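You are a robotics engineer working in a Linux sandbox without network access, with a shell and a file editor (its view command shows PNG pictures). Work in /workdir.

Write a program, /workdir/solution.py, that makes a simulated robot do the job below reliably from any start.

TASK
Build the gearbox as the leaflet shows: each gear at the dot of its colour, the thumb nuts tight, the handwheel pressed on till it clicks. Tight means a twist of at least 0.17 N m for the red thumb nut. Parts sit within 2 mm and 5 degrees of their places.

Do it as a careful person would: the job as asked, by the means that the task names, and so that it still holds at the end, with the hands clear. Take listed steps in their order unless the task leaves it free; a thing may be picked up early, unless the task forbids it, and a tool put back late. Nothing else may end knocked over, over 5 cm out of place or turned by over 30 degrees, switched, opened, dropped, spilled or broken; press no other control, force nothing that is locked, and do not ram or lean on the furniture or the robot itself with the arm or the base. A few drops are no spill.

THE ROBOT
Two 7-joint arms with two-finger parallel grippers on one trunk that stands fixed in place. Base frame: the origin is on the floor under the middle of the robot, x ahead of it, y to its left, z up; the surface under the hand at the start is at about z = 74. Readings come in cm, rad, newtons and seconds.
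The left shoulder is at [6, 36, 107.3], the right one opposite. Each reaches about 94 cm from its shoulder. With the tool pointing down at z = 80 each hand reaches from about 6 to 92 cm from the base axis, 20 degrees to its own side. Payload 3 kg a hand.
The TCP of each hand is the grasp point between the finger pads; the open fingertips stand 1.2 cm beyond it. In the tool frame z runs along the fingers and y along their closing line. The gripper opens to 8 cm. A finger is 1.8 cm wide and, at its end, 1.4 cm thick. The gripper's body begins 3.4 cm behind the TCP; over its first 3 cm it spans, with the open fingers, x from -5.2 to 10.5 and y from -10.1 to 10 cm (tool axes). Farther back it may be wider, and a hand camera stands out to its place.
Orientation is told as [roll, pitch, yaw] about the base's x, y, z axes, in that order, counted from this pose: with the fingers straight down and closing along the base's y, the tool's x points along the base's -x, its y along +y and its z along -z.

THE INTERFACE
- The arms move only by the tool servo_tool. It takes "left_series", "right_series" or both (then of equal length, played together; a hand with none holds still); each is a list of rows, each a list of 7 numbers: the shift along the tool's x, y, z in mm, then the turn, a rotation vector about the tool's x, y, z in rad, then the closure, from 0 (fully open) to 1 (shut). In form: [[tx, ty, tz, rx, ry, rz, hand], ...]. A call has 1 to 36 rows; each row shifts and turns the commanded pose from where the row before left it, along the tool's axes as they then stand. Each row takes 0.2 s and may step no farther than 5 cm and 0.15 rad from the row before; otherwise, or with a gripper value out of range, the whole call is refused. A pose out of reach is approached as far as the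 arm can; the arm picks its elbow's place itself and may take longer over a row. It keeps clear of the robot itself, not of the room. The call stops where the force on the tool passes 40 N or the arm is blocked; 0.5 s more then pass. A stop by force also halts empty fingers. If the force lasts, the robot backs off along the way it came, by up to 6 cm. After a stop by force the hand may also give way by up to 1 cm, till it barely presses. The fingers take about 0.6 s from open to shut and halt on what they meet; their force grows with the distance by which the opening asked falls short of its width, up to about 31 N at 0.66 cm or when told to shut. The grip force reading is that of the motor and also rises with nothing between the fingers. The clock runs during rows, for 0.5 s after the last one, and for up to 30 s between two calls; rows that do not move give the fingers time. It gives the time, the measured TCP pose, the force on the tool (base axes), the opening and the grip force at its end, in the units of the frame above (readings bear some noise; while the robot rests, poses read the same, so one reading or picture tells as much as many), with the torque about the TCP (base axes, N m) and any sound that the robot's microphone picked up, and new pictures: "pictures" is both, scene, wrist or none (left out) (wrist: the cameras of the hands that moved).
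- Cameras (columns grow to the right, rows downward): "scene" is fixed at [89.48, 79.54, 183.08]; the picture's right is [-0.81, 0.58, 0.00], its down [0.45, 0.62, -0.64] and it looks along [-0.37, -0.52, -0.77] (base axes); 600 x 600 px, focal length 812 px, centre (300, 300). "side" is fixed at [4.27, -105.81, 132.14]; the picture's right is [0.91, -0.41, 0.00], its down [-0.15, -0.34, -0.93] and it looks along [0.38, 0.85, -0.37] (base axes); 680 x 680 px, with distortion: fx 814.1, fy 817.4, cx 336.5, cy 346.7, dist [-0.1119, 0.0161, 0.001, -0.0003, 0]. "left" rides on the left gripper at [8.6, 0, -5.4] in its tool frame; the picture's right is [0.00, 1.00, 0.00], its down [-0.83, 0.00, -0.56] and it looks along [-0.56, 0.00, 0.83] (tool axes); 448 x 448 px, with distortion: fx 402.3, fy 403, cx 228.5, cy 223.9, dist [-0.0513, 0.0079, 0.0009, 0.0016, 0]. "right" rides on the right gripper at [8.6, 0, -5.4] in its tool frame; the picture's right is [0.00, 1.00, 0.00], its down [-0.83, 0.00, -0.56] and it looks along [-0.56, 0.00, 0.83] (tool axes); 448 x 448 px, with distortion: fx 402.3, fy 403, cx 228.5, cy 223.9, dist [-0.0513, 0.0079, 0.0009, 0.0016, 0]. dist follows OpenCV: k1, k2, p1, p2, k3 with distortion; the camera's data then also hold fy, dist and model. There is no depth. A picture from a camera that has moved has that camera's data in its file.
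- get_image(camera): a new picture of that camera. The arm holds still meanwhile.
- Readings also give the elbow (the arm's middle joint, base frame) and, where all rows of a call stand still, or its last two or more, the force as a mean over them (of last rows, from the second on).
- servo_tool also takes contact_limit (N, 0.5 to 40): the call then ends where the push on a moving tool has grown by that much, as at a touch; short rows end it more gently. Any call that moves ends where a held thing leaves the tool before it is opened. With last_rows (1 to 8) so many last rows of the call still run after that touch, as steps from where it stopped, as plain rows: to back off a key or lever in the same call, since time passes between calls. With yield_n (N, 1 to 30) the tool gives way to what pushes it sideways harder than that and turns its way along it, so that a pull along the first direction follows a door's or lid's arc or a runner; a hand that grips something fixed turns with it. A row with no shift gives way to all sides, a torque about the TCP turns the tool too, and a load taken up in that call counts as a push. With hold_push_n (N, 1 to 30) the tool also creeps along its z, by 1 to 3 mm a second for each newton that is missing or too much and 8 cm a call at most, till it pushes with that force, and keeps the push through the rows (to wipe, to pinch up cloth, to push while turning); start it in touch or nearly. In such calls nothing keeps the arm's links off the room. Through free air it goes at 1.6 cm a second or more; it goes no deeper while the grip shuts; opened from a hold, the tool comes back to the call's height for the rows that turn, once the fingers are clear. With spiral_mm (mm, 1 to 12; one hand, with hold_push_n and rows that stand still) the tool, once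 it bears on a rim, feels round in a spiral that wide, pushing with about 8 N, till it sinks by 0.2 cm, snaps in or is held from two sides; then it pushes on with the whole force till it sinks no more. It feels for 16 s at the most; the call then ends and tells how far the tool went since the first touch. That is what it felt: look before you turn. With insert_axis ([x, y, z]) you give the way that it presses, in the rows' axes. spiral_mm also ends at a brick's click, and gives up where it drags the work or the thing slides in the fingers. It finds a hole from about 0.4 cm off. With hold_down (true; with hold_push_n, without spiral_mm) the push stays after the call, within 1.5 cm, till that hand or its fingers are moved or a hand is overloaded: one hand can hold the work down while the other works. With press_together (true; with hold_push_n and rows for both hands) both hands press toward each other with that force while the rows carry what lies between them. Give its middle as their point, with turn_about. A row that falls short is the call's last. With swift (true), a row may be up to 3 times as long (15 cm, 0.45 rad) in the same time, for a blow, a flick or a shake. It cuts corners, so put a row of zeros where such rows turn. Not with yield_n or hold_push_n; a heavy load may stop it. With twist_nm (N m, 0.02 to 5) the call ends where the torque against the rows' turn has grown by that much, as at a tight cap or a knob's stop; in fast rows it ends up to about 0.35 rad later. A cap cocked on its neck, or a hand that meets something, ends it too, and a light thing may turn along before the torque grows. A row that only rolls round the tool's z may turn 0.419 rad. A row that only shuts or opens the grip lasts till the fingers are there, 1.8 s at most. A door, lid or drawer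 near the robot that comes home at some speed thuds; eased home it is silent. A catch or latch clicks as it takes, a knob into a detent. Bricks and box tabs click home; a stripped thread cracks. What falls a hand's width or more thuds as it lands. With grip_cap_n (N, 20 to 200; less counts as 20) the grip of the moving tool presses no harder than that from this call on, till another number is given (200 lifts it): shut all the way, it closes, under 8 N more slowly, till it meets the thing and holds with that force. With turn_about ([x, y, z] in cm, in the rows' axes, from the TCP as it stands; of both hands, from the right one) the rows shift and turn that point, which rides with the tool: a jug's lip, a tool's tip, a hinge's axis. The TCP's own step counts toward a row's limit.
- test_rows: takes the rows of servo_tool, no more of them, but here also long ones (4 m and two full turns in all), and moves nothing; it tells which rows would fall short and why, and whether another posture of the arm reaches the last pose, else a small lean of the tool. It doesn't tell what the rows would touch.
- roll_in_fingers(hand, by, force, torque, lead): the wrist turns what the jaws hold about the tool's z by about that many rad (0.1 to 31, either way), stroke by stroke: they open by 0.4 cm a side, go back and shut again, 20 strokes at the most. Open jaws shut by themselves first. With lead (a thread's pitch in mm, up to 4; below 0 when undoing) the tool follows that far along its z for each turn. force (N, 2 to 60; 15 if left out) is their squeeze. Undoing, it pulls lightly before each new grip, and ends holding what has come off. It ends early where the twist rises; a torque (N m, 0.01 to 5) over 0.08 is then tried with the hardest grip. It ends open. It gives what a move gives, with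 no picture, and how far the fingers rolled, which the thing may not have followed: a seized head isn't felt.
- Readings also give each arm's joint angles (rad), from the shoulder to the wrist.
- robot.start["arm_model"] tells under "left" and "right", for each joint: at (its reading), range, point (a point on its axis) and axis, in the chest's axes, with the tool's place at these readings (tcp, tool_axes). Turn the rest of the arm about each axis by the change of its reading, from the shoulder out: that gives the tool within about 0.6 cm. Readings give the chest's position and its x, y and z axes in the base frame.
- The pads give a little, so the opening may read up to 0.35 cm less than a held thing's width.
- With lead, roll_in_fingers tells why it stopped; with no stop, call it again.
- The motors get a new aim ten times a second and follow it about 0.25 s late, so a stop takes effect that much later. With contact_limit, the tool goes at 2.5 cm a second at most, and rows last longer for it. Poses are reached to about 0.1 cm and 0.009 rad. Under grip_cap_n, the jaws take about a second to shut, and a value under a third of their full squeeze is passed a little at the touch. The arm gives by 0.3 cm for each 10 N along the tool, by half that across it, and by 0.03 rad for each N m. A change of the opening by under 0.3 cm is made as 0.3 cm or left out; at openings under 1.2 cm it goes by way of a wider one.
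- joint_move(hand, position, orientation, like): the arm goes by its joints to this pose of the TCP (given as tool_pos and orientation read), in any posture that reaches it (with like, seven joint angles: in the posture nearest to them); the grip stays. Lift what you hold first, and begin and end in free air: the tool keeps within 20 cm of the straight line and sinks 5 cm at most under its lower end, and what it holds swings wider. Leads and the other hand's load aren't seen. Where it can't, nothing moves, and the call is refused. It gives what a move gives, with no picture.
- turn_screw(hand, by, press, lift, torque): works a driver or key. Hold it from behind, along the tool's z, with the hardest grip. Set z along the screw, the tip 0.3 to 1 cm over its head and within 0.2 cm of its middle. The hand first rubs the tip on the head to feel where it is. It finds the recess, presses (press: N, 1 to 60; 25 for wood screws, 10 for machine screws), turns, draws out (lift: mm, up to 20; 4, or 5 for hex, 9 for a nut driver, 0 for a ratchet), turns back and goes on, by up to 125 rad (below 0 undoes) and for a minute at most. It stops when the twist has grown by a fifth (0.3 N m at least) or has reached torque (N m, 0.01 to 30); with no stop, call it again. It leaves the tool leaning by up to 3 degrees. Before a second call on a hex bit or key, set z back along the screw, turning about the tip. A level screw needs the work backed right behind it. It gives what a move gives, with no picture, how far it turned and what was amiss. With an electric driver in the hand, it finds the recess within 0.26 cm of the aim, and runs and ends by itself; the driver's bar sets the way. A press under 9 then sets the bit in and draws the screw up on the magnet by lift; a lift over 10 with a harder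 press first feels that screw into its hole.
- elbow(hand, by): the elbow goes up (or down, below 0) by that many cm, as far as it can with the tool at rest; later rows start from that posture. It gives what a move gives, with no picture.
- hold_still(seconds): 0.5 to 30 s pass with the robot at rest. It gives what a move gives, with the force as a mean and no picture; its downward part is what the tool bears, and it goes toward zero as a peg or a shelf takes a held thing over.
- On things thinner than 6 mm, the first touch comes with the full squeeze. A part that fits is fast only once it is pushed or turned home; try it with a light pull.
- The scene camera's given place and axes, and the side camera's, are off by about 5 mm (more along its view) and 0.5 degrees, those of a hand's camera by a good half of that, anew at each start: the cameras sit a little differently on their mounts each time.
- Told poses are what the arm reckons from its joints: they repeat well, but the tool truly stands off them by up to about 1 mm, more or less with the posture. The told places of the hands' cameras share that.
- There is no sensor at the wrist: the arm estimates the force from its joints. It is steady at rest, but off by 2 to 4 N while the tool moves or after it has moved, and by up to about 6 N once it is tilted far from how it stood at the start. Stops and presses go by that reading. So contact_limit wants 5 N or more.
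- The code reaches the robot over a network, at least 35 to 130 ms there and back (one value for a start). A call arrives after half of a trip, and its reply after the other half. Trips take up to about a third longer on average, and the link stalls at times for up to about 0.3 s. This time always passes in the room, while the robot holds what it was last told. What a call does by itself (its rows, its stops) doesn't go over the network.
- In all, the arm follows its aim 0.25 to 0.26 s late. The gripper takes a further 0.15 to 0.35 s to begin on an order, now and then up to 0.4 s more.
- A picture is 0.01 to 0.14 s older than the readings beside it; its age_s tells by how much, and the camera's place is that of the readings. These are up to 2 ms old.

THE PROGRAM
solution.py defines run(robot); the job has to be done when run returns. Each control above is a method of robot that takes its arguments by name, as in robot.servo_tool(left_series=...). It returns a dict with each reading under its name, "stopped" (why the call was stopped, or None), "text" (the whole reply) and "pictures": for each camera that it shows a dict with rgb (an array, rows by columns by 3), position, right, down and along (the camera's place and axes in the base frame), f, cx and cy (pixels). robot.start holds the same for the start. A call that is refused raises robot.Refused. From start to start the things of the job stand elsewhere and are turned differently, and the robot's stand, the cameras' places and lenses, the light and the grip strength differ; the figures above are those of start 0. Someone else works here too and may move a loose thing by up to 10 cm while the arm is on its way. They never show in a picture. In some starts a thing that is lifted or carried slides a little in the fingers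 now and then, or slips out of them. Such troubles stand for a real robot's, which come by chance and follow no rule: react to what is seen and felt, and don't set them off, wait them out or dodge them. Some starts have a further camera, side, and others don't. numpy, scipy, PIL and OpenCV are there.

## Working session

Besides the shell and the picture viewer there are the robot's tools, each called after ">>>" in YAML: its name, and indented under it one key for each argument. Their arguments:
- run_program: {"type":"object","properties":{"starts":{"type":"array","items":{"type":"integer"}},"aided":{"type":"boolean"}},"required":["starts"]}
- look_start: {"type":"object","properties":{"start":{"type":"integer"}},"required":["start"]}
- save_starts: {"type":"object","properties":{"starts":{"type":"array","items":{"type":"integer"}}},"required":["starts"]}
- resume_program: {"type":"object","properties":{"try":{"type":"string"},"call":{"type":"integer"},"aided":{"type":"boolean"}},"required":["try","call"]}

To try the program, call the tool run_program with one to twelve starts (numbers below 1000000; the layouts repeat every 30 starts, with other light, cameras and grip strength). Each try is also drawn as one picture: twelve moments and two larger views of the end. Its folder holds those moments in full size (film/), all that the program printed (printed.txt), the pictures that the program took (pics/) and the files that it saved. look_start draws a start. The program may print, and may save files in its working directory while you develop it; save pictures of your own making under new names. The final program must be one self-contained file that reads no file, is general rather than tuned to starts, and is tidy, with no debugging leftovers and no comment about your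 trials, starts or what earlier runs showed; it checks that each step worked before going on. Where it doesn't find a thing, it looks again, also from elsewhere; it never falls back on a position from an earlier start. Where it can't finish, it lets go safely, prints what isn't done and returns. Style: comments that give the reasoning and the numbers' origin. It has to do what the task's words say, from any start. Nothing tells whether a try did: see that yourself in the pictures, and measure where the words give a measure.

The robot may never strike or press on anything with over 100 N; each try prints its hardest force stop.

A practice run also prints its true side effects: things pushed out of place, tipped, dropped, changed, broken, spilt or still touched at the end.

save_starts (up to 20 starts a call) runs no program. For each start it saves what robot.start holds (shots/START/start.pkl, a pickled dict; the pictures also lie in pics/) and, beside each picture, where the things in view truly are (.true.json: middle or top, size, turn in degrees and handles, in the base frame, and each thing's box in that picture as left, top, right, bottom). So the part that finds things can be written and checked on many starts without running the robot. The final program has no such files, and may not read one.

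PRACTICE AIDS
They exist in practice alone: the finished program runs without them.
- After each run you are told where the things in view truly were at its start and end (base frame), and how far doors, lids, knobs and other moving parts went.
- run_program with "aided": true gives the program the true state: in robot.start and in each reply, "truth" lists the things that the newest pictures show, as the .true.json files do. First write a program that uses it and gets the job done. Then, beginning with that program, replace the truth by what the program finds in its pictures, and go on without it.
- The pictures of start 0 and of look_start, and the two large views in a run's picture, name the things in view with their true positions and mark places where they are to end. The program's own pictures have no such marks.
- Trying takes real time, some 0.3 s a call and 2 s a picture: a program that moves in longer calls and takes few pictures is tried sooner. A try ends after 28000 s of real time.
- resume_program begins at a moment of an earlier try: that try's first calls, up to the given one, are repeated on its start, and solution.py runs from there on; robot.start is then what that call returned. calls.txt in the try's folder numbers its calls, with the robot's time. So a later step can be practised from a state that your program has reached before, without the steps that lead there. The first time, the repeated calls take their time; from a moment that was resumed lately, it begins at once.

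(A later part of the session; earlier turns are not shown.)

```bash
cd /workdir && cat src/20_view.py src/25_find.py
```

```text
# ---------------------------------------------------------------- pictures

# Colours are told apart in the plane (log R/G, log B/G), which shade hardly changes.
# Each camera's cast is taken out by moving the bench's wood to WOOD; greys then lie at 0.
WOOD = np.array([0.15, -0.28])
PAINTS = {  # hue from, hue to (degrees in that plane), least strength
    "red": (-20, 25, 0.45), "seal": (-22, 35, 0.33), "blue": (100, 155, 0.33),
    "teal": (160, 196, 0.33), "green": (198, 245, 0.33), "yellow": (255, 288, 0.80),
    "orange": (296, 338, 0.80)}
FINE = 3  # silhouettes are drawn this many times finer than the pixels


def chroma_of(rgb):
    soft = np.log(cv2.GaussianBlur(rgb.astype(np.float32), (0, 0), 0.7) + 8)
    return soft[..., [0, 2]] - soft[..., 1:2]


def sample(image, pixels):
    """Bilinear values at a two-dimensional array of pixel positions."""
    return cv2.remap(image, pixels.astype(np.float32), None, cv2.INTER_LINEAR)


class Eye:
    """A hand camera: its pose in the tool's frame and the colour it sees the bench in."""

    def __init__(self, picture, tool):
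        axes = np.array([picture[name] for name in ("right", "down", "along")]).T
        self.mount = inverse(tool) @ pose(picture["position"], turn(turn_of(axes)))
        self.wood = WOOD

    def balance(self, views):
        """Takes the commonest woody colour in views of the bench for its wood."""
        seen = np.concatenate([chroma_of(view.rgb)[::4, ::4].reshape(-1, 2) for view in views])
        self.wood = np.median(seen[norm(seen - WOOD, axis=1) < 0.2], 0)


class View:
    """One picture, with the tool's pose and the jaws' opening at that moment."""

    def __init__(self, eye, picture, tool, opening):
        self.eye, self.tool, self.opening = eye, tool, opening
        self.base = None  # the base's pose, once known
        self.rgb = np.asarray(picture["rgb"])
        self.focal = np.array([picture["f"], picture.get("fy", picture["f"])])
        self.centre = np.array([picture["cx"], picture["cy"]])
        self.lens = np.array(picture.get("dist", np.zeros(5)), float)
        self.size = np.array(self.rgb.shape[1::-1])
        self.masks, self.labelled = {}, {}

    @property
    def camera(self):
        return self.tool @ self.eye.mount

    def seen_from(self, frame):
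        """The same picture with another frame for the world."""
        view = copy(self)
        view.tool = inverse(frame) @ self.tool
        view.base = None if self.base is None else inverse(frame) @ self.base
        return view

    def past(self, shape, T):
        """The same picture less what a thing in the foreground hides."""
        view, hidden = copy(self), self.footprint(shape, T, next(iter(shape.prisms)))
        view.clear = self.clear * (cv2.dilate(hidden.astype(np.uint8), np.ones((9, 9))) == 0)
        return view

    def bend(self, local):
        """Pixels of points given in the camera's own frame."""
        flat = local[..., :2] / np.maximum(local[..., 2:], 0.5)
        x, y = np.moveaxis(np.clip(flat, -8, 8), -1, 0)
        k1, k2, p1, p2, k3 = self.lens
        r = np.minimum(x * x + y * y, 1.0)  # the lens model only holds within the picture
        gain = 1 + r * (k1 + r * (k2 + r * k3))
        return np.stack([x * gain + 2 * p1 * x * y + p2 * (r + 2 * x * x),
                         y * gain + 2 * p2 * x * y + p1 * (r + 2 * y * y)],
                        -1) * self.focal + self.centre

    def project(self, points):
        return self.bend(apply(inverse(self.camera), points))

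    def ray(self, pixel):
        flat = (np.asarray(pixel, float) - self.centre) / self.focal
        straight = cv2.undistortPoints(flat.reshape(1, 1, 2), np.eye(3), self.lens)
        return self.camera[:3, :3] @ unit(np.r_[straight.ravel(), 1])

    def hit(self, pixel, height):
        """Where a pixel's ray meets a level plane."""
        origin, ray = self.camera[:3, 3], self.ray(pixel)
        return origin + ray * (height - origin[2]) / min(ray[2], -0.02)

    @cached_property
    def clear(self):
        """1 where the picture shows the room: off the border and the fingers."""
        free = np.zeros(self.rgb.shape[:2], np.uint8)
        free[3:-3, 3:-3] = 1
        for low, high in finger_boxes(self.opening):
            corners = np.array(list(product(*zip(low - 0.08, high + 0.08))))
            pixels = self.project(apply(self.tool, corners)).astype(np.int32)
            cv2.fillConvexPoly(free, cv2.convexHull(pixels), 0)
        return free

    def sees(self, pixels):
        return sample(self.clear, np.reshape(pixels, (-1, 1, 2))).ravel() > 0

    def mask(self, colour):
        """How surely each pixel has that colour, from 0 to 1."""
        if colour == "white" and colour not in self.masks:
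            self.masks[colour] = self.mask("grey") * self.brighter_than_base()
        if colour not in self.masks:
            a, b = np.moveaxis(chroma_of(self.rgb) - self.eye.wood + WOOD, -1, 0)
            toward_wood = (a * WOOD[0] + b * WOOD[1]) / (WOOD @ WOOD)  # grey 0, bench 1
            if colour in PAINTS:
                first, last, least = PAINTS[colour]
                hue = (np.degrees(np.arctan2(b, a)) - first) % 360
                sure = (hue < last - first) * (0.5 + (np.hypot(a, b) - least) / 0.2)
            else:
                plain = np.hypot(a - toward_wood * WOOD[0], b - toward_wood * WOOD[1]) < 0.16
                low, high = {"grey": (-1.0, 0.55), "bench": (0.55, 1.3), "rack": (1.3, 2.6)}[colour]
                sure = plain * (0.5 + np.minimum(toward_wood - low, high - toward_wood) / 0.3)
            self.masks[colour] = np.clip(sure, 0, 1).astype(np.float32)
        return self.masks[colour]

    def brighter_than_base(self):
        """1 off the base; on it, how surely a pixel is lighter than the base's dark grey."""
        sure = np.ones(self.rgb.shape[:2], np.float32)
        region = None if self.base is None else self.footprint(BASE, self.base, "grey")
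        if region is not None and np.sum(region & (self.mask("grey") > 0.5)) > 200:
            light = cv2.GaussianBlur(self.rgb.mean(2), (0, 0), 0.7)
            dark = np.median(light[region & (self.mask("grey") > 0.5)])
            region = cv2.dilate(region.astype(np.uint8), np.ones((7, 7))) > 0
            sure[region] = np.clip((light[region] / dark - 1.15) / 0.4, 0, 1)
        return sure

    def patches(self, colour):
        """The connected patches of a colour: label picture, areas and centres (0 is none)."""
        if colour not in self.labelled:
            solid = (self.mask(colour) > 0.5) * self.clear
            _, labels, stats, centres = cv2.connectedComponentsWithStats(solid)
            self.labelled[colour] = labels.astype(np.uint16), stats[:, 4], centres
        return self.labelled[colour]

    def silhouette(self, shape, T, colour):
        """Draws a shape at pose T. Gives the fine canvas and its corner pixel, or None."""
        to_camera = inverse(self.camera) @ T
        drawn = [[self.bend(apply(to_camera, ring)) for ring in prism]
                 for prism in shape.prisms[colour]]
        every = np.concatenate([ring.reshape(-1, 2) for prism in drawn for ring in prism])
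        corner = np.maximum(np.floor(every.min(0)) - 2, 0)
        extent = np.minimum(every.max(0) + 3, self.size) - corner
        if extent.min() < 3:
            return None
        canvas = np.zeros((extent[::-1] * FINE).astype(int), np.uint8)
        for prism in drawn:
            rings = [np.round((ring - corner) * FINE * 16).astype(np.int32) for ring in prism]
            for end in range(len(rings[0])):
                cv2.fillPoly(canvas, [ring[end] for ring in rings], 1, shift=4)
            for ring in rings if len(rings[0]) == 2 else ():
                beside = np.roll(ring, 1, axis=1)
                for wall in np.stack([ring[0], ring[1], beside[1], beside[0]], 1):
                    cv2.fillConvexPoly(canvas, wall, 1, shift=4)
        insert = shape.facing_insert(inverse(to_camera)[:3, 3])
        if len(insert):
            ring = (self.bend(apply(to_camera, insert)) - corner) * FINE * 16
            cv2.fillPoly(canvas, [np.round(ring).astype(np.int32)], 0, shift=4)
        return canvas, corner

    def footprint(self, shape, T, colour):
        """The pixels off the fingers that a shape covers."""
        drawn, drawing = np.zeros(self.clear.shape, bool), self.silhouette(shape, T, colour)
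        if drawing:
            coarse, (u, v) = drawing[0][::FINE, ::FINE], drawing[1].astype(int)
            drawn[v:v + coarse.shape[0], u:u + coarse.shape[1]] = coarse
        return drawn & (self.clear > 0)

    def outline(self, shape, T, colour):
        """The visible silhouette: pixels, outward normals and the part's points there."""
        drawing = self.silhouette(shape, T, colour)
        pixels, normals = [np.zeros((0, 2))], [np.zeros((0, 2))]
        if drawing:
            contours = cv2.findContours(drawing[0], cv2.RETR_LIST, cv2.CHAIN_APPROX_NONE)[0]
            step = max(2 * FINE, sum(map(len, contours)) // 300)
            for line in (c[:, 0] for c in contours if len(c) > 6 * FINE):
                along = (np.roll(line, -4, 0) - np.roll(line, 4, 0))[::step]
                pixels.append(line[::step] / FINE + drawing[1])
                normals.append(unit(np.c_[-along[:, 1], along[:, 0]].astype(float)))
        pixels, normals = np.concatenate(pixels), np.concatenate(normals)
        if len(pixels):
            shown = self.sees(pixels + 2 * normals) & self.sees(pixels - 2 * normals)
            pixels, normals = pixels[shown], normals[shown]
        own = np.r_[shape.walls[colour], shape.facing_insert((inverse(T) @ self.camera)[:3, 3])]
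        return pixels, normals, own[cKDTree(self.project(apply(T, own))).query(pixels)[1]]

    def edges(self, colour, pixels, normals, reach):
        """How far out along each normal the colour ends (px), and whether it does."""
        steps = np.arange(-reach - 2, reach + 2) + 0.5
        profile = sample(self.mask(colour), pixels[:, None] + steps[:, None] * normals[:, None])
        pairs = (profile[:, 1:] + profile[:, :-1]) / 2
        drop, offsets = pairs[:, :-2] - pairs[:, 2:], np.arange(-reach, reach + 1.0)
        best = np.argmax(drop - 0.3 * np.abs(offsets) / reach, 1)
        found, offset = drop[np.arange(len(best)), best] > 0.45, offsets[best]
        # To a fraction of a pixel: where the two sides' colours are mixed half and half.
        # Mere darkening of the outer colour counts little, as shadows lie along edges.
        steps = offset[:, None] + np.linspace(-2.25, 2.25, 10)
        strip = sample(self.rgb, pixels[:, None] + steps[..., None] * normals[:, None]) * 1.0
        inner, outer = strip[:, :2].mean(1), strip[:, -2:].mean(1)
        change = inner - outer
        gauge = change - 0.85 * unit(outer) * np.sum(change * unit(outer), 1, keepdims=True)
        share = np.einsum("nsc,nc->ns", strip - outer[:, None], gauge)
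        share /= np.maximum(np.sum(change * gauge, 1, keepdims=True), 1.0)
        return offset - 2.5 + 0.5 * np.clip(share, 0, 1).sum(1), found


# ---------------------------------------------------------------- fitting shapes to pictures

def nudged(T, step, pivot):
    """T shifted by step[:3] and turned by step[3:] about one of its points (base axes)."""
    centre = apply(T, pivot)
    return pose(centre + step[:3], turn(step[3:])) @ pose(-centre) @ T


def fit(shape, T, views, spread, reaches=(12, 8, 5, 3, 2, 2), mount_spread=None):
    """Moves pose T till the shape's outline lies on the colour edges of all the views.

    spread tells how far T may be off in each of its six ways. Edges are sought ever
    nearer (reaches, px), so that hidden stretches drop out. The shape may be 1.5 % off
    in size and blur may swell it by 0.4 px; else either would be taken for nearness.
    With mount_spread the camera's place on the hand is fitted as well.
    """
    eye = views[0].eye
    first_mount = eye.mount
    scale = np.r_[spread, np.zeros(6) if mount_spread is None else mount_spread]
    x = np.zeros(12)  # the change so far, in units of scale

    def state(x):
        step = x * scale
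        return nudged(T, step[:6], shape.middle), first_mount @ pose(step[6:9], turn(step[9:]))

    for reach in reaches:
        now = state(x)
        trials = [state(x + 1e-3 * way) for way in np.eye(12)[scale > 0]]
        trials.append((now[0] @ pose(-15e-6 * shape.middle, np.eye(3) * (1 + 15e-6)), now[1]))
        slopes, misses = [], []
        for view, colour in product(views, shape.prisms):
            pixels, normals, own = view.outline(shape, now[0], colour)
            if len(pixels) < 4:
                continue
            offset, found = view.edges(colour, pixels, normals, reach)
            spots = np.array([view.bend(apply(inverse(view.tool @ mount) @ part, own))
                              for part, mount in [now] + trials])
            slopes.append(np.sum((spots[1:] - spots[0]) * normals, -1).T[found] / 1e-3)
            misses.append(offset[found])
        if not slopes:
            break
        slopes, misses = np.concatenate(slopes), np.concatenate(misses)
        slopes = np.c_[slopes, np.full(len(slopes), 0.4)]
        step = np.zeros(slopes.shape[1])
        for _ in range(4):  # Tukey's weights; neighbouring points share their errors
            off = (misses - slopes @ step) / (reach + 1.0)
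            weight = np.clip(1 - off ** 2, 0, 1) ** 2 / (0.5 * reach) ** 2
            step = np.linalg.solve(slopes.T @ (slopes * weight[:, None]) + np.eye(len(step)),
                                   slopes.T @ (misses * weight) - np.r_[x[scale > 0], 0, 0])
        x[scale > 0] += step[:-2]
        eye.mount = state(x)[1]
    return state(x)[0]


def match(shape, T, views, slack=1.0):
    """The share of the outline in view that has a colour edge within about slack px."""
    marks = [np.zeros(0)]
    for view, colour in product(views, shape.prisms):
        pixels, normals, _ = view.outline(shape, T, colour)
        if len(pixels) >= 4:
            offset, found = view.edges(colour, pixels, normals, int(2 * slack + 1))
            marks.append(found * np.exp(-0.5 * (offset / slack) ** 2))
    marks = np.concatenate(marks)
    return marks.sum() / max(len(marks), 12)


def overlap(shape, T, views):
    """Common area of the silhouette and the coloured patches it lies on, over their union."""
    common = either = 0
    for view, colour in product(views, shape.prisms):
        drawn = view.footprint(shape, T, colour)
        labels, areas = view.patches(colour)[:2]
        under = np.bincount(labels[drawn], minlength=len(areas))[1:]
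        common += under.sum()
        # A patch that runs on into something else costs half the silhouette at most.
        either += drawn.sum() + min((areas[1:] - under)[under > 0].sum(), drawn.sum() / 2)
    return common / max(either, 1)

# ---------------------------------------------------------------- finding things

FREE = [0.6, 0.6, 0.6, 0.2, 0.2, 0.3]  # spreads for fit(): any way,
LEVEL = [0.6, 0.6, 0.6, 0, 0, 0.3]  # and staying upright
LIKELY = 0.58  # real parts have a likeness of 0.7 to 0.95, look-alikes of 0.5 at most


def showing(views, point, most=4):
    """The nearest views that have a point well inside the picture."""
    around = np.array([[0, 0], [14, 0], [-14, 0], [0, 14], [0, -14]])
    views = [view for view in views if view.sees(view.project(point) + around).all()]
    return sorted(views, key=lambda view: norm(view.camera[:3, 3] - point))[:most]


def spots_of(view, colour, area, height):
    """Centre pixels of the patches that would have that area (cm2) at that height."""
    _, areas, centres = view.patches(colour)
    for size, centre in zip(areas[1:], centres[1:]):
        if size > 12:
            local = apply(inverse(view.camera), view.hit(centre, height))
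            if area[0] < size * local[2] ** 3 / norm(local) / view.focal.prod() < area[1]:
                yield centre


def find_base(views):
    """The base's pose from its three dots in a row, or None."""
    best, height = (None, 0), BENCH_Z + BLOCK_TOP
    for view in views:
        dots = [[view.hit(p, height) for p in spots_of(view, colour, (0.2, 1.3), height)]
                for colour in POCKETS]
        for blue, yellow, orange in product(*dots):
            if abs(norm(orange - blue) - 7.7) < 0.7 and norm(blue + orange - 2 * yellow) < 0.6:
                T = upright(yellow, heading(orange - blue)) @ pose([0, -3.6, -BLOCK_TOP])
                near = showing(views, yellow)
                T = fit(DOTS, T, near, LEVEL, (8, 5, 3))
                best = max(best, (T, match(DOTS, T, near, 3) * len(near)), key=lambda b: b[1])
    return best[0]


def sightings(kind, views):
    """Points over the bench where rays to patches of a kind's colour and size cross."""
    rays = [(view.camera[:3, 3], view.ray(centre)) for view in views
            for centre in spots_of(view, kind.colour, kind.area, BENCH_Z + 2)]
    crossings = []
    for (a, u), (b, v) in combinations(rays, 2):
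        if norm(a - b) > 3 and u @ v < 0.995:
            s, t = np.linalg.lstsq(np.c_[u, -v], b - a, rcond=None)[0]
            gap, point = norm(a + s * u - b - t * v), (a + s * u + b + t * v) / 2
            if gap < 0.5 + 0.25 * kind.shape.radius and -1 < point[2] - BENCH_Z < 9:
                crossings.append(point)
    while crossings:
        near = norm(np.array(crossings)[:, None] - crossings, axis=2) < 0.7 * kind.shape.radius
        group = near[near.sum(1).argmax()]
        yield np.median(np.array(crossings)[group], 0)
        crossings = [point for point, used in zip(crossings, group) if not used]


def polish(kind, T, views, spread=FREE):
    """Fits a nearly right pose, trying each phase of the teeth or lobes."""
    pitch = 2 * np.pi / kind.order if kind.order > 2 else 0
    poses = [fit(kind.shape, T @ upright([0, 0, 0], pitch * share), views, spread, (4, 3, 2, 2))
             for share in ((0, 1 / 3, -1 / 3) if pitch else (0,))]
    return max(poses, key=lambda T: match(kind.shape, T, views))


def likeness(kind, T, views):
    return (overlap(kind.shape, T, views) + match(kind.shape, T, views, 1.5)) / 2


def recognise(kind, point, views):
    """The pose of a part whose middle is near point, however it lies, and its likeness."""
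    shape, guesses = kind.shape, []
    spins = np.arange(0, 360 / kind.order, 18) if kind.order in (1, 2) else [0]
    for lean in kind.leans:
        ways = np.arange(0, 360, 45) if lean % 180 else [0]
        for way, spin in product(ways, spins[::4] if lean % 180 else spins):
            axes = turn(UP * rad(way)) @ turn(EY * rad(lean)) @ turn(UP * rad(spin))
            guesses.append(pose(point, axes) @ pose(-shape.middle))
    guesses.sort(key=lambda T: -overlap(shape, T, views[:2]))
    # Standing up and standing on its head look much alike, so both always get a full fit.
    plain = [next((T for T in guesses if T[2, 2] * sign > 0.99), None) for sign in (1, -1)]
    tried = [T for T in plain if T is not None] + [T for T in guesses if abs(T[2, 2]) < 0.99][:4]
    reach = int(np.clip(3 * shape.radius, 8, 24))
    spread = LEVEL if kind is BEARING else np.multiply(FREE, [2, 2, 2, 1, 1, 1])
    poses = [fit(shape, T, views, spread, (reach, reach, reach // 2, 4)) for T in tried]

    def merit(T):  # where outlines leave a doubt, it lies in a way that it can rest in
        odd = np.abs(lean_of(T) - rad(kind.leans)).min() > rad(20) and kind is not SPACER
        return likeness(kind, T, views) - 0.05 * odd

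    poses = [polish(kind, T, views, spread) for T in sorted(poses, key=merit)[-2:]]
    best = max(poses, key=merit)
    if kind is SPACER and best[2, 2] < 0:  # its two ends are alike
        best = best @ pose(2 * shape.middle, turn(EX * np.pi))
    if lean_of(best) < rad(2 if kind is PLATE else 5):
        best = fit(shape, straightened(best, shape.middle), views, LEVEL, (3, 2, 2))
    return best, likeness(kind, best, views)


def find_parts(kind, views, allowed, known=()):
    """Further parts of a kind at places that pass allowed(point), the likeliest first."""
    scores = {}

    def new(point):
        return all(norm(point - other.middle) > 1.2 for other in [*known, *scores])

    for point in filter(allowed, sightings(kind, views)):
        near = showing(views, point, 3)
        if len(near) > 1 and new(point):
            T, score = recognise(kind, point, near)
            thing = Thing(kind.shape, T, kind)
            if score > LIKELY and new(thing.middle):
                scores[thing] = score
    return sorted(scores, key=scores.get, reverse=True)


def straightened(T, pivot):
    return nudged(T, np.r_[0, 0, 0, swing(T[:3, 2], UP)], pivot)


class Plan:
    """The views' colour masks laid over a level plane, nearer views counting more."""

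    CELL = 0.25

    def __init__(self, views, height):
        self.corner = np.array([10, -80, height])
        self.points = self.corner + self.CELL * np.moveaxis(np.mgrid[:420, :640, :1], 0, -1)[:, :, 0]
        pixels = [view.project(self.points).astype(np.float32) for view in views]
        weights = [sample(view.clear, p) / norm(self.points - view.camera[:3, 3], axis=-1) ** 4
                   for view, p in zip(views, pixels)]
        self.share = {colour: np.float32(sum(
            sample(view.mask(colour), p) * w for view, p, w in zip(views, pixels, weights))
            / (sum(weights) + 1e-12)) for colour in ("bench", "rack", "grey")}

    def cells(self, points):
        index = np.round((np.asarray(points) - self.corner)[..., :2] / self.CELL).astype(int)
        return tuple(np.moveaxis(np.clip(index, 0, np.array(self.points.shape[:2]) - 1), -1, 0))

    def search(self, layer, ring, yaws):
        """The pose at which a ring holds most of a layer and has least of it just outside."""
        half = int(norm(ring, axis=1).max() / self.CELL) + 6
        best = (-np.inf, None)
        for yaw in yaws:
            inside = np.zeros((2 * half + 1,) * 2, np.uint8)
            turned = ring @ turn(UP * yaw)[:2, :2].T / self.CELL + half
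            cv2.fillPoly(inside, [np.round(turned[:, ::-1]).astype(np.int32)], 1)
            outside = cv2.dilate(inside, np.ones((11, 11))) - inside
            score = cv2.filter2D(layer, -1, inside / inside.sum() - outside / outside.sum(),
                                 borderType=cv2.BORDER_CONSTANT)
            place = self.points[np.unravel_index(score.argmax(), score.shape)]
            best = max(best, (score.max(), upright([*place[:2], BENCH_Z], yaw)), key=lambda b: b[0])
        return best


def find_moved_base(views, old):
    """Where the base's grey outline is now; gears may hide its dots by then."""
    plan = Plan(views, BENCH_Z + 1)
    layer = plan.share["grey"] + 1 - plan.share["bench"] - plan.share["rack"]
    layer[norm((plan.points - old[:3, 3])[..., :2], axis=-1) > 26] = 0
    T = plan.search(layer, FLANGE, heading(old[:, 0]) + rad(np.arange(-45, 46, 3)))[1]
    return fit(BASE, T, showing(views, T[:3, 3]), [1, 1, 0, 0, 0, 0.1], (12, 8, 5, 3))


def find_racks(views):
    """The wooden racks that the parts came on; they are darker than the bench."""
    plan = Plan(views, BENCH_Z + RACK_TOP / 2)
    layer = plan.share["rack"].copy()
    for shape in RACKS:
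        ring = shape.prisms["rack"][0][0][0, :, :2]
        score, T = plan.search(layer, ring, rad(np.arange(0, 180, 5)))
        if score > 0.25:
            T = fit(shape, T, showing(views, T[:3, 3]), [1, 1, 0, 0, 0, 0.1], (8, 5, 3, 2))
            local = apply(inverse(T), plan.points)
            layer[(np.abs(local[..., :2]) < ring.max(0) + 0.5).all(-1)] = 0
            yield Thing(shape, T)


def find_leaflet(views, base):
    """The leaflet, by its lower edge: a grey band 42 cm long with bench before it."""
    plan = Plan(views, BENCH_Z + 0.3)
    layer = cv2.morphologyEx(plan.share["grey"], cv2.MORPH_OPEN, np.ones((5, 5)))
    local = apply(inverse(base), plan.points)
    layer[(np.abs(local[..., :2]) < [11.5, 5.9]).all(-1) | (plan.points[..., 0] < base[0, 3])] = 0
    before = np.roll(plan.share["bench"], 6, axis=0)  # 1.5 cm nearer to the robot
    score, T = plan.search(layer * before, mirrored([(0.6, 21)]), rad(np.arange(-40, 41, 2)))
    if score < 0.25:
        return None
    T = T @ pose([-0.6, 0, 0]) @ LEAFLET_SLOPE
    T = fit(LEAFLET, T, showing(views, T[:3, 3]), [1, 1, 0, 0, 0, 0.03], (12, 8, 5, 3))
    return Thing(LEAFLET, T)
```

```bash
cd /workdir && cat src/30_arm.py
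```

```text
# ---------------------------------------------------------------- the arms

class Trouble(Exception):
    """A step did not work; the text says what was seen or felt."""


class Link:
    """Calls the robot's controls and keeps the latest readings."""

    def __init__(self, robot):
        self.robot, self.readings, self.heard = robot, robot.start, ""

    def call(self, control, **arguments):
        self.readings = getattr(self.robot, control)(**arguments)
        self.heard += "".join(line for line in self.readings["text"].splitlines()
                              if "sound" in line)
        return self.readings


def tool_axes(yaw, pitch=0.0):
    """Fingers down, camera behind them as seen along yaw; pitch lifts the camera."""
    return turn(UP * yaw) @ turn(EY * pitch) @ DOWN


class Arm:
    def __init__(self, link, name):
        self.link, self.name, self.side = link, name, 1 if name == "left" else -1
        start = link.readings
        model = start["arm_model"][name]
        chest = pose(start["chest position"], np.array(start["chest axes"]).T)
        self.first_joints, self.limits = np.array(model["at"]), np.array(model["range"])
        self.pivots = apply(chest, model["point"])
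        self.axes = unit(np.array(model["axis"]) @ chest[:3, :3].T)
        self.first_tool = chest @ pose(model["tcp"], np.array(model["tool_axes"]).T)
        self.eye = Eye(start["pictures"][name], self.tool)
        self.closure, self.level = 0.0, BENCH_Z  # level: the bench's height as this arm sees it
        self.load, self.grasp = None, None  # the thing it holds, and its pose in the tool

    def reading(self, what):
        return np.array(self.link.readings[f"{self.name}_{what}"], float)

    @property
    def tool(self):
        axes = Rotation.from_euler("xyz", self.reading("orientation")).as_matrix() @ DOWN
        return pose(self.reading("tool_pos"), axes)

    @property
    def opening(self):
        return float(self.reading("grip_width"))

    def bearing_to(self, point):
        return heading(point - self.pivots[0])

    def forward(self, joints):
        """The tool's pose at these joint angles, with the joints' pivots and axes."""
        T, pivots, axes = np.eye(4), [], []
        for pivot, axis, angle in zip(self.pivots, self.axes, joints - self.first_joints):
            pivots.append(apply(T, pivot))
            axes.append(T[:3, :3] @ axis)
            spin = turn(axis * angle)
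            T = T @ pose(pivot - spin @ pivot, spin)
        return T @ self.first_tool, np.array(pivots), np.array(axes)

    def solve(self, T):
        """Joint angles for a tool pose with the elbow straight up; None if out of reach."""
        way = self.bearing_to(T[:3, 3])
        level = turn(swing(T[:3, 2], -UP)) @ T[:3, :3] @ DOWN
        middle = self.limits.mean(1)
        roll = middle[6] + wrap(self.side * (heading(level[:, 0]) - way) - middle[6])
        joints = np.array([-self.side * way, 0.4, 0, 1.8, 0, 0.94, roll])
        for _ in range(20):
            now, pivots, axes = self.forward(joints)
            miss = np.r_[(T[:3, 3] - now[:3, 3]) / 50, turn_of(T[:3, :3] @ now[:3, :3].T)]
            if np.abs(miss).max() < 2e-4:
                return joints if self.room_in(joints) > 0.05 else None
            slopes = np.vstack([np.cross(axes, now[:3, 3] - pivots).T / 50, axes.T])
            slopes[:, 2] = 0  # the third joint would lean the elbow
            step = np.linalg.solve(slopes.T @ slopes + 1e-4 * np.eye(7), slopes.T @ miss)
            joints = joints + step * min(1, 0.4 / np.abs(step).max())
        return None

    def room_in(self, joints):
        """How far the joints are from their limits. A nearly straight elbow counts as one."""
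        return min(np.min(joints - self.limits[:, 0]), np.min(self.limits[:, 1] - joints),
                   joints[3] - 0.62)

    def rows(self, *poses, step=2.5):
        """Rows that lead the tool in straight lines through the poses."""
        rows, last = [], self.tool
        for goal in poses:
            first, shift = last, goal[:3, 3] - last[:3, 3]
            spin = turn_of(goal[:3, :3] @ last[:3, :3].T)
            count = int(max(norm(shift) / step, norm(spin) / 0.12)) + 1
            for share in np.arange(1, count + 1) / count:
                now = pose(first[:3, 3] + share * shift, turn(share * spin) @ first[:3, :3])
                change, last = inverse(last) @ now, now
                rows.append([*10 * change[:3, 3], *turn_of(change[:3, :3]), self.closure])
        return rows

    def still(self, count):
        return [[0.0] * 6 + [self.closure]] * count

    def servo(self, rows, **options):
        """Plays rows; gives the reason if they were stopped."""
        for first in range(0, len(rows), 36):
            series = {f"{self.name}_series": np.array(rows[first:first + 36], float).tolist()}
            stopped = self.link.call("servo_tool", **series, **options)["stopped"]
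            if stopped:
                return stopped
        return None

    def move(self, *poses, step=2.5, **options):
        return self.servo(self.rows(*poses, step=step), **options)

    def push(self, force, over=None, rows=7, **options):
        """Presses straight down with that force, and steers the TCP over a point meanwhile.

        A loaded arm yields away from its shoulder as well as upward, by a measured
        0.009 cm for each newton. The first rows make up for that.
        """
        axes, place = self.tool[:3, :3], self.tool[:3, 3]
        outward = unit((place - self.pivots[0]) * [1, 1, 0])
        shift = 0 if over is None else (over - place) * [1, 1, 0]
        shift = shift - 0.009 * (force - self.reading("wrist_force")[2]) * outward
        steering = [[*10 * shift @ axes / 3, 0, 0, 0, self.closure]] * 3
        return self.servo(steering + self.still(rows - 3), hold_push_n=force,
                          insert_axis=(-axes[2]).tolist(), **options)

    def feel_round(self, force, width):
        """Lets the robot search for a hole in a spiral of that width (mm)."""
        return self.servo(self.still(4), hold_push_n=force, spiral_mm=width,
                          insert_axis=(-self.tool[2, :3]).tolist())

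    def jump(self, T, joints):
        """Goes by the joints, which also puts the elbow back up."""
        angles = Rotation.from_matrix(T[:3, :3] @ DOWN).as_euler("xyz")
        return self.link.call("joint_move", hand=self.name, position=T[:3, 3].tolist(),
                              orientation=angles.tolist(), like=joints.tolist())["stopped"]

    def set_jaws(self, opening, **options):
        self.closure = float(np.clip(1 - opening / 8, 0, 1))
        self.servo(self.still(1), **options)

    def look(self):
        picture = self.link.robot.get_image(camera=self.name)["pictures"][self.name]
        return View(self.eye, picture, self.tool, self.opening)
```

```bash
cd /workdir && cat src/40_bench.py
```

```text
# ---------------------------------------------------------------- the bench and ways over it

HAND_BOXES = [  # in the tool's frame: palm, the block on its back, camera, stalk, wrist
    ([-3.1, -10.2, -10.5], [3.1, 10.2, -3.4]), ([-5.3, -2.2, -8.6], [-3.0, 2.2, -3.9]),
    ([6.5, -2.2, -9.0], [10.7, 2.2, -4.1]), ([3.0, -1.2, -10.5], [8.0, 1.2, -5.5]),
    ([-6.5, -6.5, -28.0], [6.5, 6.5, -10.5])]
CORNERS = np.array(list(product((0, 1), repeat=3)))
CRUISE = BENCH_Z + 15  # a carried gear then passes over the finished gearbox


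def gaps(boxes, tool, cloud):
    """Each box's distance from the bench top and a cloud of points (below 0: overlap)."""
    low, high = np.array(boxes, float).transpose(1, 0, 2)[:, :, None]
    over_bench = apply(tool, low + CORNERS * (high - low))[..., 2].min(1) - BENCH_Z
    local = apply(inverse(tool), cloud)
    local = local[np.all((local > low.min(0) - 3) & (local < high.max(0) + 3), axis=1)]
    outside = np.maximum(low - local, local - high)
    apart = norm(np.maximum(outside, 0), axis=2) + np.minimum(outside.max(2), 0)
    return np.minimum(apart.min(1, initial=3.0), over_bench)


def clearance(tool, opening, cloud):
    """The room round the fingers and round the rest of the hand."""
    return gaps([*finger_boxes(opening)], tool, cloud).min(), gaps(HAND_BOXES, tool, cloud).min()


def backed(tool, distance):
    return tool @ pose([0, 0, -distance])


class Bench:
    """What is known to stand on the bench, and how the arms get about between it."""

    def __init__(self, robot):
        self.link = Link(robot)
        self.arms = [Arm(self.link, name) for name in ("left", "right")]
        self.things, self.base, self.leaflet, self.plan = [], None, None, None
        self.working = None

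    def cloud(self, near=None, without=()):
        clouds = [thing.cloud for thing in self.things if thing not in without
                  and all(thing is not arm.load for arm in self.arms)]
        cloud = np.concatenate([np.zeros((0, 3)), *clouds])
        return cloud if near is None else cloud[norm((cloud - near)[:, :2], axis=1) < 24]

    def room(self, arm, tool, cloud):
        """The least gap round the hand and what it carries."""
        boxes = [*finger_boxes(arm.opening), *HAND_BOXES]
        if arm.load:
            own = apply(arm.grasp, arm.load.shape.cloud)
            boxes.append((own.min(0), own.max(0)))
        return gaps(boxes, tool, cloud).min()

    def route(self, arm, goal):
        """Up, across by the joints, and down: the lowest such way that is clear."""
        cloud, here = self.cloud(), arm.tool
        need = min(2.0, self.room(arm, here, cloud) - 0.2, self.room(arm, goal, cloud) - 0.2)
        for height in (0, CRUISE, CRUISE + 6, CRUISE + 12, CRUISE + 19):
            top, over = (raised(T, max(0.0, height - T[2, 3])) for T in (here, goal))
            first, last = arm.solve(top) if height else arm.reading("joint angles"), arm.solve(over)
            if first is None or last is None:
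                continue
            count = int(np.abs(last - first).max() / 0.05) + 2
            way = [arm.forward(joints)[0] for joints in np.linspace(first, last, count)]
            way += [raised(T, rise) for T, end in ((here, top), (goal, over))
                    for rise in np.arange(0, end[2, 3] - T[2, 3], 2.0)]
            if all(self.room(arm, T, cloud) >= need for T in way):
                return top, over, last
        raise Trouble(f"no clear way for the {arm.name} hand")

    def travel(self, arm, goal):
        """Takes a hand through free air, after the other one has got out of the way."""
        if self.working not in (None, arm):
            self.park(self.working)
        self.working = arm
        top, over, joints = self.route(arm, goal)
        stopped = top[2, 3] > arm.tool[2, 3] + 0.2 and arm.move(top)
        stopped = stopped or self.swing_to(arm, over, joints)
        stopped = stopped or over[2, 3] > goal[2, 3] + 0.05 and arm.move(goal)
        if stopped:
            raise Trouble(f"the {arm.name} hand was stopped on its way: {stopped}")

    def swing_to(self, arm, goal, joints, splits=3):
        """A joint move; the robot refuses wide arcs, so those are made in halves."""
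        try:
            return arm.jump(goal, joints)
        except self.link.robot.Refused as refusal:
            if not splits:
                raise Trouble(f"the {arm.name} arm can't go there: {refusal}") from None
        half = (arm.reading("joint angles") + joints) / 2
        return (self.swing_to(arm, arm.forward(half)[0], half, splits - 1)
                or self.swing_to(arm, goal, joints, splits - 1))

    def park(self, arm):
        self.travel(arm, pose([36, 52 * arm.side, BENCH_Z + 34], tool_axes(0)))
        self.working = None

    # ------------------------------------------------------------ looking

    def look(self, arm):
        view = arm.look()
        view.base = self.base and self.base.pose
        return view

    @staticmethod
    def aimed(arm, point, way, slope, distance):
        """The tool's pose at which its camera looks at point, along way and down by slope."""
        along = arm.eye.mount[:3, 2]
        axes = tool_axes(way, slope - np.arcsin(along[2]))
        return pose(point - axes @ (arm.eye.mount[:3, 3] + distance * along), axes)

    def view(self, arm, point, way, slope=rad(52), distance=20.0, subject=None):
        """Takes a picture of a point, from as near the wished-for side as there is room."""
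        cloud, others = self.cloud(point), self.cloud(point, [subject])
        others = others[others[:, 2] > point[2]] - point
        options = []
        for aside, steeper, farther in product((0, 20, -20, 40, -40, 65, -65), (0, 12, -12, 24),
                                               (0, 4, 9)):
            T = self.aimed(arm, point, way + rad(aside), slope + rad(steeper), distance + farther)
            sight = unit(apply(T, arm.eye.mount[:3, 3]) - point)
            hidden = np.any(norm(np.cross(others, sight), axis=1) < 1.0) and subject is not None
            options.append((abs(aside) / 20 + abs(steeper) / 12 + farther / 4 + 3 * hidden, T))
        for _, T in sorted(options, key=lambda option: option[0]):
            if arm.solve(T) is not None and self.room(arm, T, cloud) > 2.0:
                self.travel(arm, T)
                return self.look(arm)
        raise Trouble(f"the {arm.name} camera can't get a view of {np.round(point)}")

    def sweep(self, shift=(0, 0)):
        """Overlapping pictures of the whole bench, from over the height of the leaflet."""
        views = []
        for arm, columns in zip(self.arms, ((52, 34, 16), (-38, -20, -2))):
            for number, y in enumerate(columns):
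                for x in (54, 38, 22)[::-1 if number % 2 else 1]:
                    T = self.aimed(arm, np.r_[np.add([x, y], shift), BENCH_Z + 40], 0, rad(70), 0)
                    if arm.solve(T) is not None:
                        self.travel(arm, T)
                        views.append(self.look(arm))
        return views

    def survey(self):
        """Finds the fixed things, calibrates both cameras on the base, and lists the parts."""
        for arm in self.arms:
            arm.move(raised(arm.tool, max(0.0, BENCH_Z + 34 - arm.tool[2, 3])))
        self.park(self.arms[1])
        views = self.sweep()
        for arm in self.arms:
            arm.eye.balance([view for view in views if view.eye is arm.eye])
        base = find_base(views)
        if base is None:
            views += self.sweep((8, 9))
            base = find_base(views)
        if base is None:
            raise Trouble("the base's three dots are nowhere to be seen")
        self.base, self.leaflet = Thing(BASE, base, fitted=True), find_leaflet(views, base)
        self.things = [self.base, *filter(None, [self.leaflet])]
        for arm in self.arms[::-1]:
            self.calibrate(arm)
        self.list_loose(views)

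    def list_loose(self, views):
        """Puts what the views show in the place of all that was known of loose things."""
        for view in views:
            view.base = self.base.pose
        self.plan = Plan(views, BENCH_Z)
        self.things = [t for t in self.things if t.fitted or t is self.leaflet]
        self.things += find_racks(views)
        for kind in KINDS:
            self.add_parts(kind, views)

    def add_parts(self, kind, views):
        known = [thing for thing in self.things if thing.kind is kind]
        if len(known) < kind.count:
            found = find_parts(kind, views, self.open_to_parts, known)
            self.things += found[:kind.count - len(known)]

    def take_stock(self):
        """Looks over the whole bench anew."""
        views = self.sweep()
        near = showing(views, self.base.middle)
        if match(BASE, self.base.pose, near, 3) < 0.35:
            self.shift_gearbox(find_moved_base(views, self.base.pose) @ inverse(self.base.pose))
        self.list_loose(views)

    def shift_gearbox(self, change):
        change = upright(change[:3, 3], heading(change[:, 0]))  # else rounding errors would grow
        for thing in self.things:
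            if thing.fitted:
                thing.pose = change @ thing.pose

    def track_gearbox(self, arm, views):
        """Follows the base, which slides a little when pushed, by its outline or the plate's."""
        self.shift_gearbox(pose(UP * (arm.level - self.base.pose[2, 3])))
        mark = next((t for t in self.things if t.fitted and t.kind is PLATE), self.base)
        T = fit(mark.shape, mark.pose, views, [0.3, 0.3, 0, 0, 0, 0.02], (14, 8, 5, 3, 2))
        if match(mark.shape, T, views, 1.5) < 0.25:
            raise Trouble("the gearbox is not where it was")
        if mark is self.base:  # the dots are truer than the outline
            T = fit(DOTS, T, views, [0.05, 0.05, 0, 0, 0, 0.002], (3, 2))
        self.shift_gearbox(T @ inverse(mark.pose))

    def open_to_parts(self, point):
        """False on and behind the leaflet, whose drawings have the parts' colours."""
        if self.leaflet is None:
            return True
        _, along, before = apply(inverse(self.leaflet.pose), point)
        return abs(along) > 23 or before > 1.0

    def calibrate(self, arm):
        """Finds how the camera sits on the hand, from views of the dots from all round."""
        dots = apply(self.base.pose, [0, 3.6, BLOCK_TOP])
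        way, views = arm.bearing_to(dots), []
        for aside, slope, distance, offset in (
                (0, 56, 28, (-5, 6)), (0, 56, 28, (-5, -6)), (0, 36, 24, (0, 0)),
                (0, 76, 20, (0, 0)), (65, 56, 20, (3, 0)), (30, 56, 18, (-2, 0)),
                (-35, 56, 18, (2, 0)), (-80, 56, 20, (-2, 0))):
            looking = way + arm.side * rad(aside)
            point = dots + turn(UP * looking) @ [*offset, 0]
            views.append(self.view(arm, point, looking, rad(slope), distance))
        self.base.pose = fit(DOTS, self.base.pose, views, [1, 1, 0.1, 0, 0, 0.1],
                             (14, 10, 6, 4, 3, 2, 2), [0.3, 0.3, 0.3, 0.01, 0.01, 0.01])
        arm.level = self.base.pose[2, 3]
        if match(DOTS, self.base.pose, views, 1.5) < 0.5:
            raise Trouble(f"the {arm.name} camera's pictures of the base don't agree")
```

```bash
cd /workdir && cat src/50_hands.py
```

```text
# ---------------------------------------------------------------- taking and carrying

JAW_ROOM = 1.0  # the jaws open this much wider than the part
HOVER = 5.0  # the last look is taken from this far before a grasp
TOUCH = 8  # N; the force reading wanders by up to 5 N in free air
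PITCHES = (0, 6, 12, 20, 30, 40, 46, 56, 66, 80, 95, 110, 122, 134, 142)
DETOUR = 15  # cost of a grasp after which the part must be set down and taken anew
STROKE = np.pi / 2  # a nut is turned by two lobes at a time


def tilt_of(tool):
    """Angle between the fingers and straight down."""
    return np.pi - lean_of(tool)


def squared(kind, grasp):
    """Shutting pads centre a part between them and turn its axis square to their line."""
    axis, held = grasp[:3, 2], UP * kind.hold
    shift = -EY * apply(grasp, held)[1]
    return nudged(grasp, np.r_[shift, swing(axis, unit(axis * [1, 0, 1]))], held)


class Hands(Bench):
    """Chooses grasps, picks parts up and sets them down."""

    def strain(self, arm, tool, opening, cloud):
        """The cost of working at a tool pose: little room, or the camera turned far round."""
        fingers, body = clearance(tool, opening, cloud)
        if fingers < 0.04 or body < 0.35:
            return np.inf
        round_about = wrap(heading(-tool[:3, 0]) - arm.bearing_to(tool[:3, 3]) + arm.side * 0.4)
        return 6 * (0.7 - min(fingers, 0.7)) + (2 - min(body, 2)) + 0.3 * abs(round_about)

    @staticmethod
    def reaches(arm, tool, rise=HOVER):
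        return all(arm.solve(T) is not None for T in (tool, raised(tool, rise)))

    def placing(self, arm, grasp, seat):
        """The best turn about a seat's axis for fitting a held part: (cost, tool, rise).

        rise is how far over the seat the part is let go. Only a spacer may be let go
        early, as its stud guides it the rest of the way.
        """
        kind, foot = seat.kind, apply(self.base.pose, seat.place)
        spins = (0, np.pi) if kind is PLATE else rad(np.arange(0, 360, 15))
        tools = [self.base.pose @ upright(seat.place, spin) @ inverse(grasp) for spin in spins]
        if tilt_of(tools[0]) > rad(kind.slant):
            return np.inf, None, 0
        cloud = self.cloud(foot)
        cloud = cloud[norm((cloud - foot)[:, :2], axis=1) > 0.7]  # less what it goes on
        swept = round(STROKE / spins[1]) + 1 if kind is NUT else 1
        for rise in (0, 1.5, 3) if kind is SPACER else (0,):
            costs = [self.strain(arm, raised(T, rise + 0.3), kind.width + JAW_ROOM, cloud)
                     for T in tools]
            costs = np.max([np.roll(costs, back) for back in range(swept)], 0)
            for index in np.argsort(costs)[:np.isfinite(costs).sum()]:
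                if all(self.reaches(arm, tools[index - back], self.hover(seat))
                       for back in range(swept)):
                    return costs[index] + rise, tools[index], rise
        return np.inf, None, 0

    @staticmethod
    def hover(seat):
        """From this far over a seat, the camera sees both the held part and the gearbox."""
        return max(6.0, seat.entry + 3)

    @staticmethod
    def grips(thing, axes, shift):
        """Tool poses with these axes round a part, each with its price; full grips first.

        Near the bench the pads may have to take the part less deep, or by their lower
        corner, or with the jaws 5 degrees nearer to level than the part lies.
        """
        kind, centre = thing.kind, apply(thing.pose, [shift, 0, thing.kind.hold])
        levelled = axes @ turn(EX * np.clip(axes[2, 1], -rad(5), rad(5)))
        corner = -0.45 * np.sign(axes[2, 0]) * (abs(axes[2, 0]) > 0.15)
        for price, turned, aside, less in (
                (0, axes, 0, 0), (0.5, axes, 0, 0.15), (1, levelled, corner, 0),
                (1.5, levelled, corner, 0.15), (2.5, levelled, corner, 0.3)):
            yield price, pose(centre, turned) @ pose([-aside, 0, -min(kind.depth + less, 1.02)])

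    def grasping(self, arm, thing, seat):
        """The best grasp of a part, as its pose in the tool's frame: (cost, grasp)."""
        kind, cloud, own = thing.kind, self.cloud(thing.middle), thing.cloud
        spins = (0, np.pi) if kind is PLATE else rad(np.arange(0, 360, 7.5))
        shifts = (0, 2, -2, 3.8, -3.8) if kind is PLATE else (0,)
        lobe = {NUT: np.pi / 4, WHEEL: np.pi / 5}.get(kind)
        opening, shut = kind.width + JAW_ROOM, [*finger_boxes(kind.width + 0.3)]
        best = (np.inf, None)
        if norm((thing.middle - arm.pivots[0])[:2]) > 92:
            return best
        for pitch in sorted({sign * p for p in PITCHES for sign in (1, -1)}, key=abs):
            if abs(pitch) / 4 + (DETOUR if abs(pitch) > kind.slant else 0) > best[0]:
                break
            options = []
            for spin, shift in product(spins, shifts):
                axes = thing.pose[:3, :3] @ tool_axes(spin, rad(pitch))
                if tilt_of(axes) > rad(52) or abs(axes[2, 1]) > 0.42:
                    continue
                cost = abs(pitch) / 4 + abs(shift) / 3 + 3 * abs(axes[2, 1])
                if lobe:  # the pads should meet two lobes each, or the part turns
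                    cost += abs(wrap(spin + np.pi / 2 - lobe / 2, lobe)) * 2
                for price, tool in self.grips(thing, axes, shift):
                    strain = self.strain(arm, tool, opening, cloud)
                    if strain < np.inf and gaps(shut, backed(tool, -0.2), own).min() > 0:
                        options.append((cost + price + strain, tool))
                        break
            for cost, tool in sorted(options, key=lambda option: option[0]):
                if cost < best[0] and self.reaches(arm, tool) and all(
                        min(clearance(T, opening, cloud)) > 0.04
                        for T in (backed(tool, 1), backed(tool, 2.5), backed(tool, HOVER))
                        ) and arm.solve(backed(tool, HOVER)) is not None:
                    grasp = inverse(tool) @ thing.pose
                    cost += min(self.placing(arm, squared(kind, grasp), seat)[0], DETOUR)
                    best = min(best, (cost, grasp), key=lambda option: option[0])
                    break
        return best

    def inspect(self, arm, thing):
        """Looks at a part from two sides and takes its pose from those pictures."""
        kind, expected = thing.kind, thing.middle
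        way = arm.bearing_to(expected) - arm.side * rad(15)
        views = [self.view(arm, expected, way + rad(aside), rad(50),
                           17 + 1.1 * thing.shape.radius, thing) for aside in (-38, 38)]
        T, score = recognise(kind, expected, views)
        if score < LIKELY:  # it may have toppled
            others = [other for other in self.things if other.kind is kind and other is not thing]
            near = find_parts(kind, views, lambda point: norm(point - expected) < 4, others)
            if not near:
                raise Trouble(f"the {kind.name} is not where it was seen")
            T = near[0].pose
        thing.pose = T
        return views

    def settle(self, arm, goal, tolerance=0.05):
        """The joints stick a little, so what is left of a move is tried again."""
        for _ in range(3):
            if norm(arm.tool[:2, 3] - goal[:2, 3]) < tolerance:
                break
            arm.move(goal)

    def grip(self, arm, thing, grasp):
        """Takes a last look from just before the part, moves round it and shuts the jaws."""
        kind = thing.kind
        arm.set_jaws(kind.width + JAW_ROOM + 1)
        self.travel(arm, backed(thing.pose @ inverse(grasp), HOVER))
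        views = [self.look(arm)]
        thing.pose = fit(kind.shape, thing.pose, views, [0.1, 0.1, 0.02, 0, 0, 0.02], (4, 3, 2, 2))
        if likeness(kind, thing.pose, views) < LIKELY - 0.15:
            raise Trouble(f"the {kind.name} has moved")
        tool = thing.pose @ inverse(grasp)
        arm.set_jaws(kind.width + JAW_ROOM)
        arm.move(tool, contact_limit=TOUCH + 1)
        if norm(arm.tool[:3, 3] - tool[:3, 3]) > 0.3:
            arm.move(backed(tool, HOVER))
            raise Trouble(f"the hand met something on its way to the {kind.name}")
        arm.set_jaws(0)
        if not -0.4 < arm.opening - kind.width < 0.25:
            width = arm.opening
            self.let_go(arm, kind)
            raise Trouble(f"the jaws shut to {width} cm, which is not the {kind.name}")
        arm.load, arm.grasp = thing, squared(kind, inverse(arm.tool) @ thing.pose)

    def lift(self, arm, height):
        """Raises the held part. One that sticks is let go, or the gearbox would come along."""
        kind, start = arm.load.kind, arm.tool
        stopped = arm.move(raised(start, height), step=0.5, contact_limit=TOUCH + 1)
        if stopped:
            if arm.opening > kind.width / 2:
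                arm.move(start, contact_limit=TOUCH)
            self.let_go(arm, kind)
            raise Trouble(f"lifting the {kind.name}: {stopped}")

    def pick(self, arm, thing, grasp):
        self.grip(arm, thing, grasp)
        self.lift(arm, HOVER)
        self.regard(arm, self.look(arm))

    def regard(self, arm, view):
        """Measures how the part sits in the fingers now, as it may have slid or tipped."""
        kind, held = arm.load.kind, view.tool @ arm.grasp
        if arm.opening < kind.width / 2:
            raise Trouble(f"the {kind.name} has slipped out of the fingers")
        views, options = [view.seen_from(held)], []
        steady, slid = [0.05, 0.05, 0.15, 0, 0, 0.1], [0.12, 0.12, 0.4, 0.08, 0.08, 0.2]
        for spread, slide in ((steady, 0), (slid, 0), (slid, 0.5), (slid, 1.0)):
            T = fit(kind.shape, pose(-held[2, :3] * slide), views, spread, (10, 6, 4, 2, 2))
            T = polish(kind, T, views, np.multiply(spread, [0.3] * 5 + [1]))
            options.append((likeness(kind, T, views) - 0.07 * (spread is slid), T))
            if options[0][0] > 0.85:
                break
        score, T = max(options, key=lambda option: option[0])
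        if score > LIKELY:  # a spacer can't be made out before the white leaflet
            arm.grasp = arm.grasp @ T

    def let_go(self, arm, kind):
        """Opens the jaws and draws the hand back along its fingers."""
        arm.set_jaws(kind.width + JAW_ROOM)
        if arm.load:
            arm.load.pose, arm.load = arm.tool @ arm.grasp, None
        self.back_off(arm, backed(arm.tool, HOVER + 1))

    @staticmethod
    def back_off(arm, goal):
        """A move out of touch may be stopped by the force that it starts from."""
        if all(arm.move(goal) for _ in range(3)):
            raise Trouble(f"the {arm.name} hand is caught")

    def free_spots(self, radius, near):
        """Places on bare bench with room for a part and the fingers; the handiest first."""
        cells = 2 * int((radius + 2) / Plan.CELL) + 1
        bare = cv2.erode(cv2.blur(self.plan.share["bench"], (5, 5)), np.ones((cells, cells)))
        spots = self.plan.points[::8, ::8][bare[::8, ::8] > 0.6]
        room = cKDTree(self.cloud()[:, :2]).query(spots[:, :2])[0] - radius
        # Both arms work with their fingers straight down from 36 to 74 cm off a shoulder.
        stretch = sum(np.maximum(np.abs(norm((spots - arm.pivots[0])[:, :2], axis=1) - 55) - 15, 0)
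                      for arm in self.arms)
        costs = stretch + 2 * np.maximum(7 - room, 0) + norm(spots - near, axis=1) / 10
        chosen = []
        for spot in spots[np.argsort(costs)][room[np.argsort(costs)] > 2]:
            if all(norm(spot - other) > 3 for other in chosen) and len(chosen) < 16:
                chosen.append(spot)
        return chosen

    def resting(self, arm):
        """The tool's pose for putting the held part on the bench, as upright as can be."""
        kind, grasp = arm.load.kind, arm.grasp
        across = grasp[:3, :3].T @ EY  # the jaws' line, in the part's frame
        spots = self.free_spots(min(kind.shape.radius, 3), arm.tool[:3, 3])
        # A nut rights itself from 30 degrees, and stays on its edge from 70 to 115.
        for lean in (0, 8, 15, 22, 30, 45, 60, 75, 90, 105, 112, 125, 140, 160, 180):
            for spot in spots:
                cloud, options = self.cloud(spot), []
                for sign, yaw in product((1, -1)[:1 + (lean > 0)], rad(np.arange(0, 360, 20))):
                    T = pose(axes=turn(UP * yaw) @ turn(across * sign * rad(lean)))
                    own = apply(T, kind.shape.cloud)
                    place = spot - np.r_[apply(T, kind.shape.middle)[:2], own[:, 2].min()]
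                    tool = pose(place) @ T @ inverse(grasp)
                    if tilt_of(tool) < rad(52):
                        cost = self.strain(arm, raised(tool, 0.1), kind.width + JAW_ROOM, cloud)
                        options.append((cost, tool, own + place))
                others = cKDTree(np.r_[cloud[:, :2], [[0, 0]]])
                for cost, tool, own in sorted(options, key=lambda option: option[0]):
                    if (cost < np.inf and others.query(own[:, :2])[0].min() > 1
                            and self.plan.share["bench"][self.plan.cells(own)].mean() > 0.85
                            and self.reaches(arm, tool)):
                        return tool
        return arm.load.pose @ inverse(grasp)  # back where it was taken from

    def set_down(self, arm):
        tool = self.resting(arm)
        self.travel(arm, raised(tool, 2.5))
        before = arm.grasp
        self.regard(arm, self.look(arm))
        sunk = (tool @ before)[2, 3] - (tool @ arm.grasp)[2, 3]
        arm.move(raised(tool, sunk - 0.15), step=0.25, contact_limit=TOUCH)
        self.let_go(arm, arm.load.kind)
```

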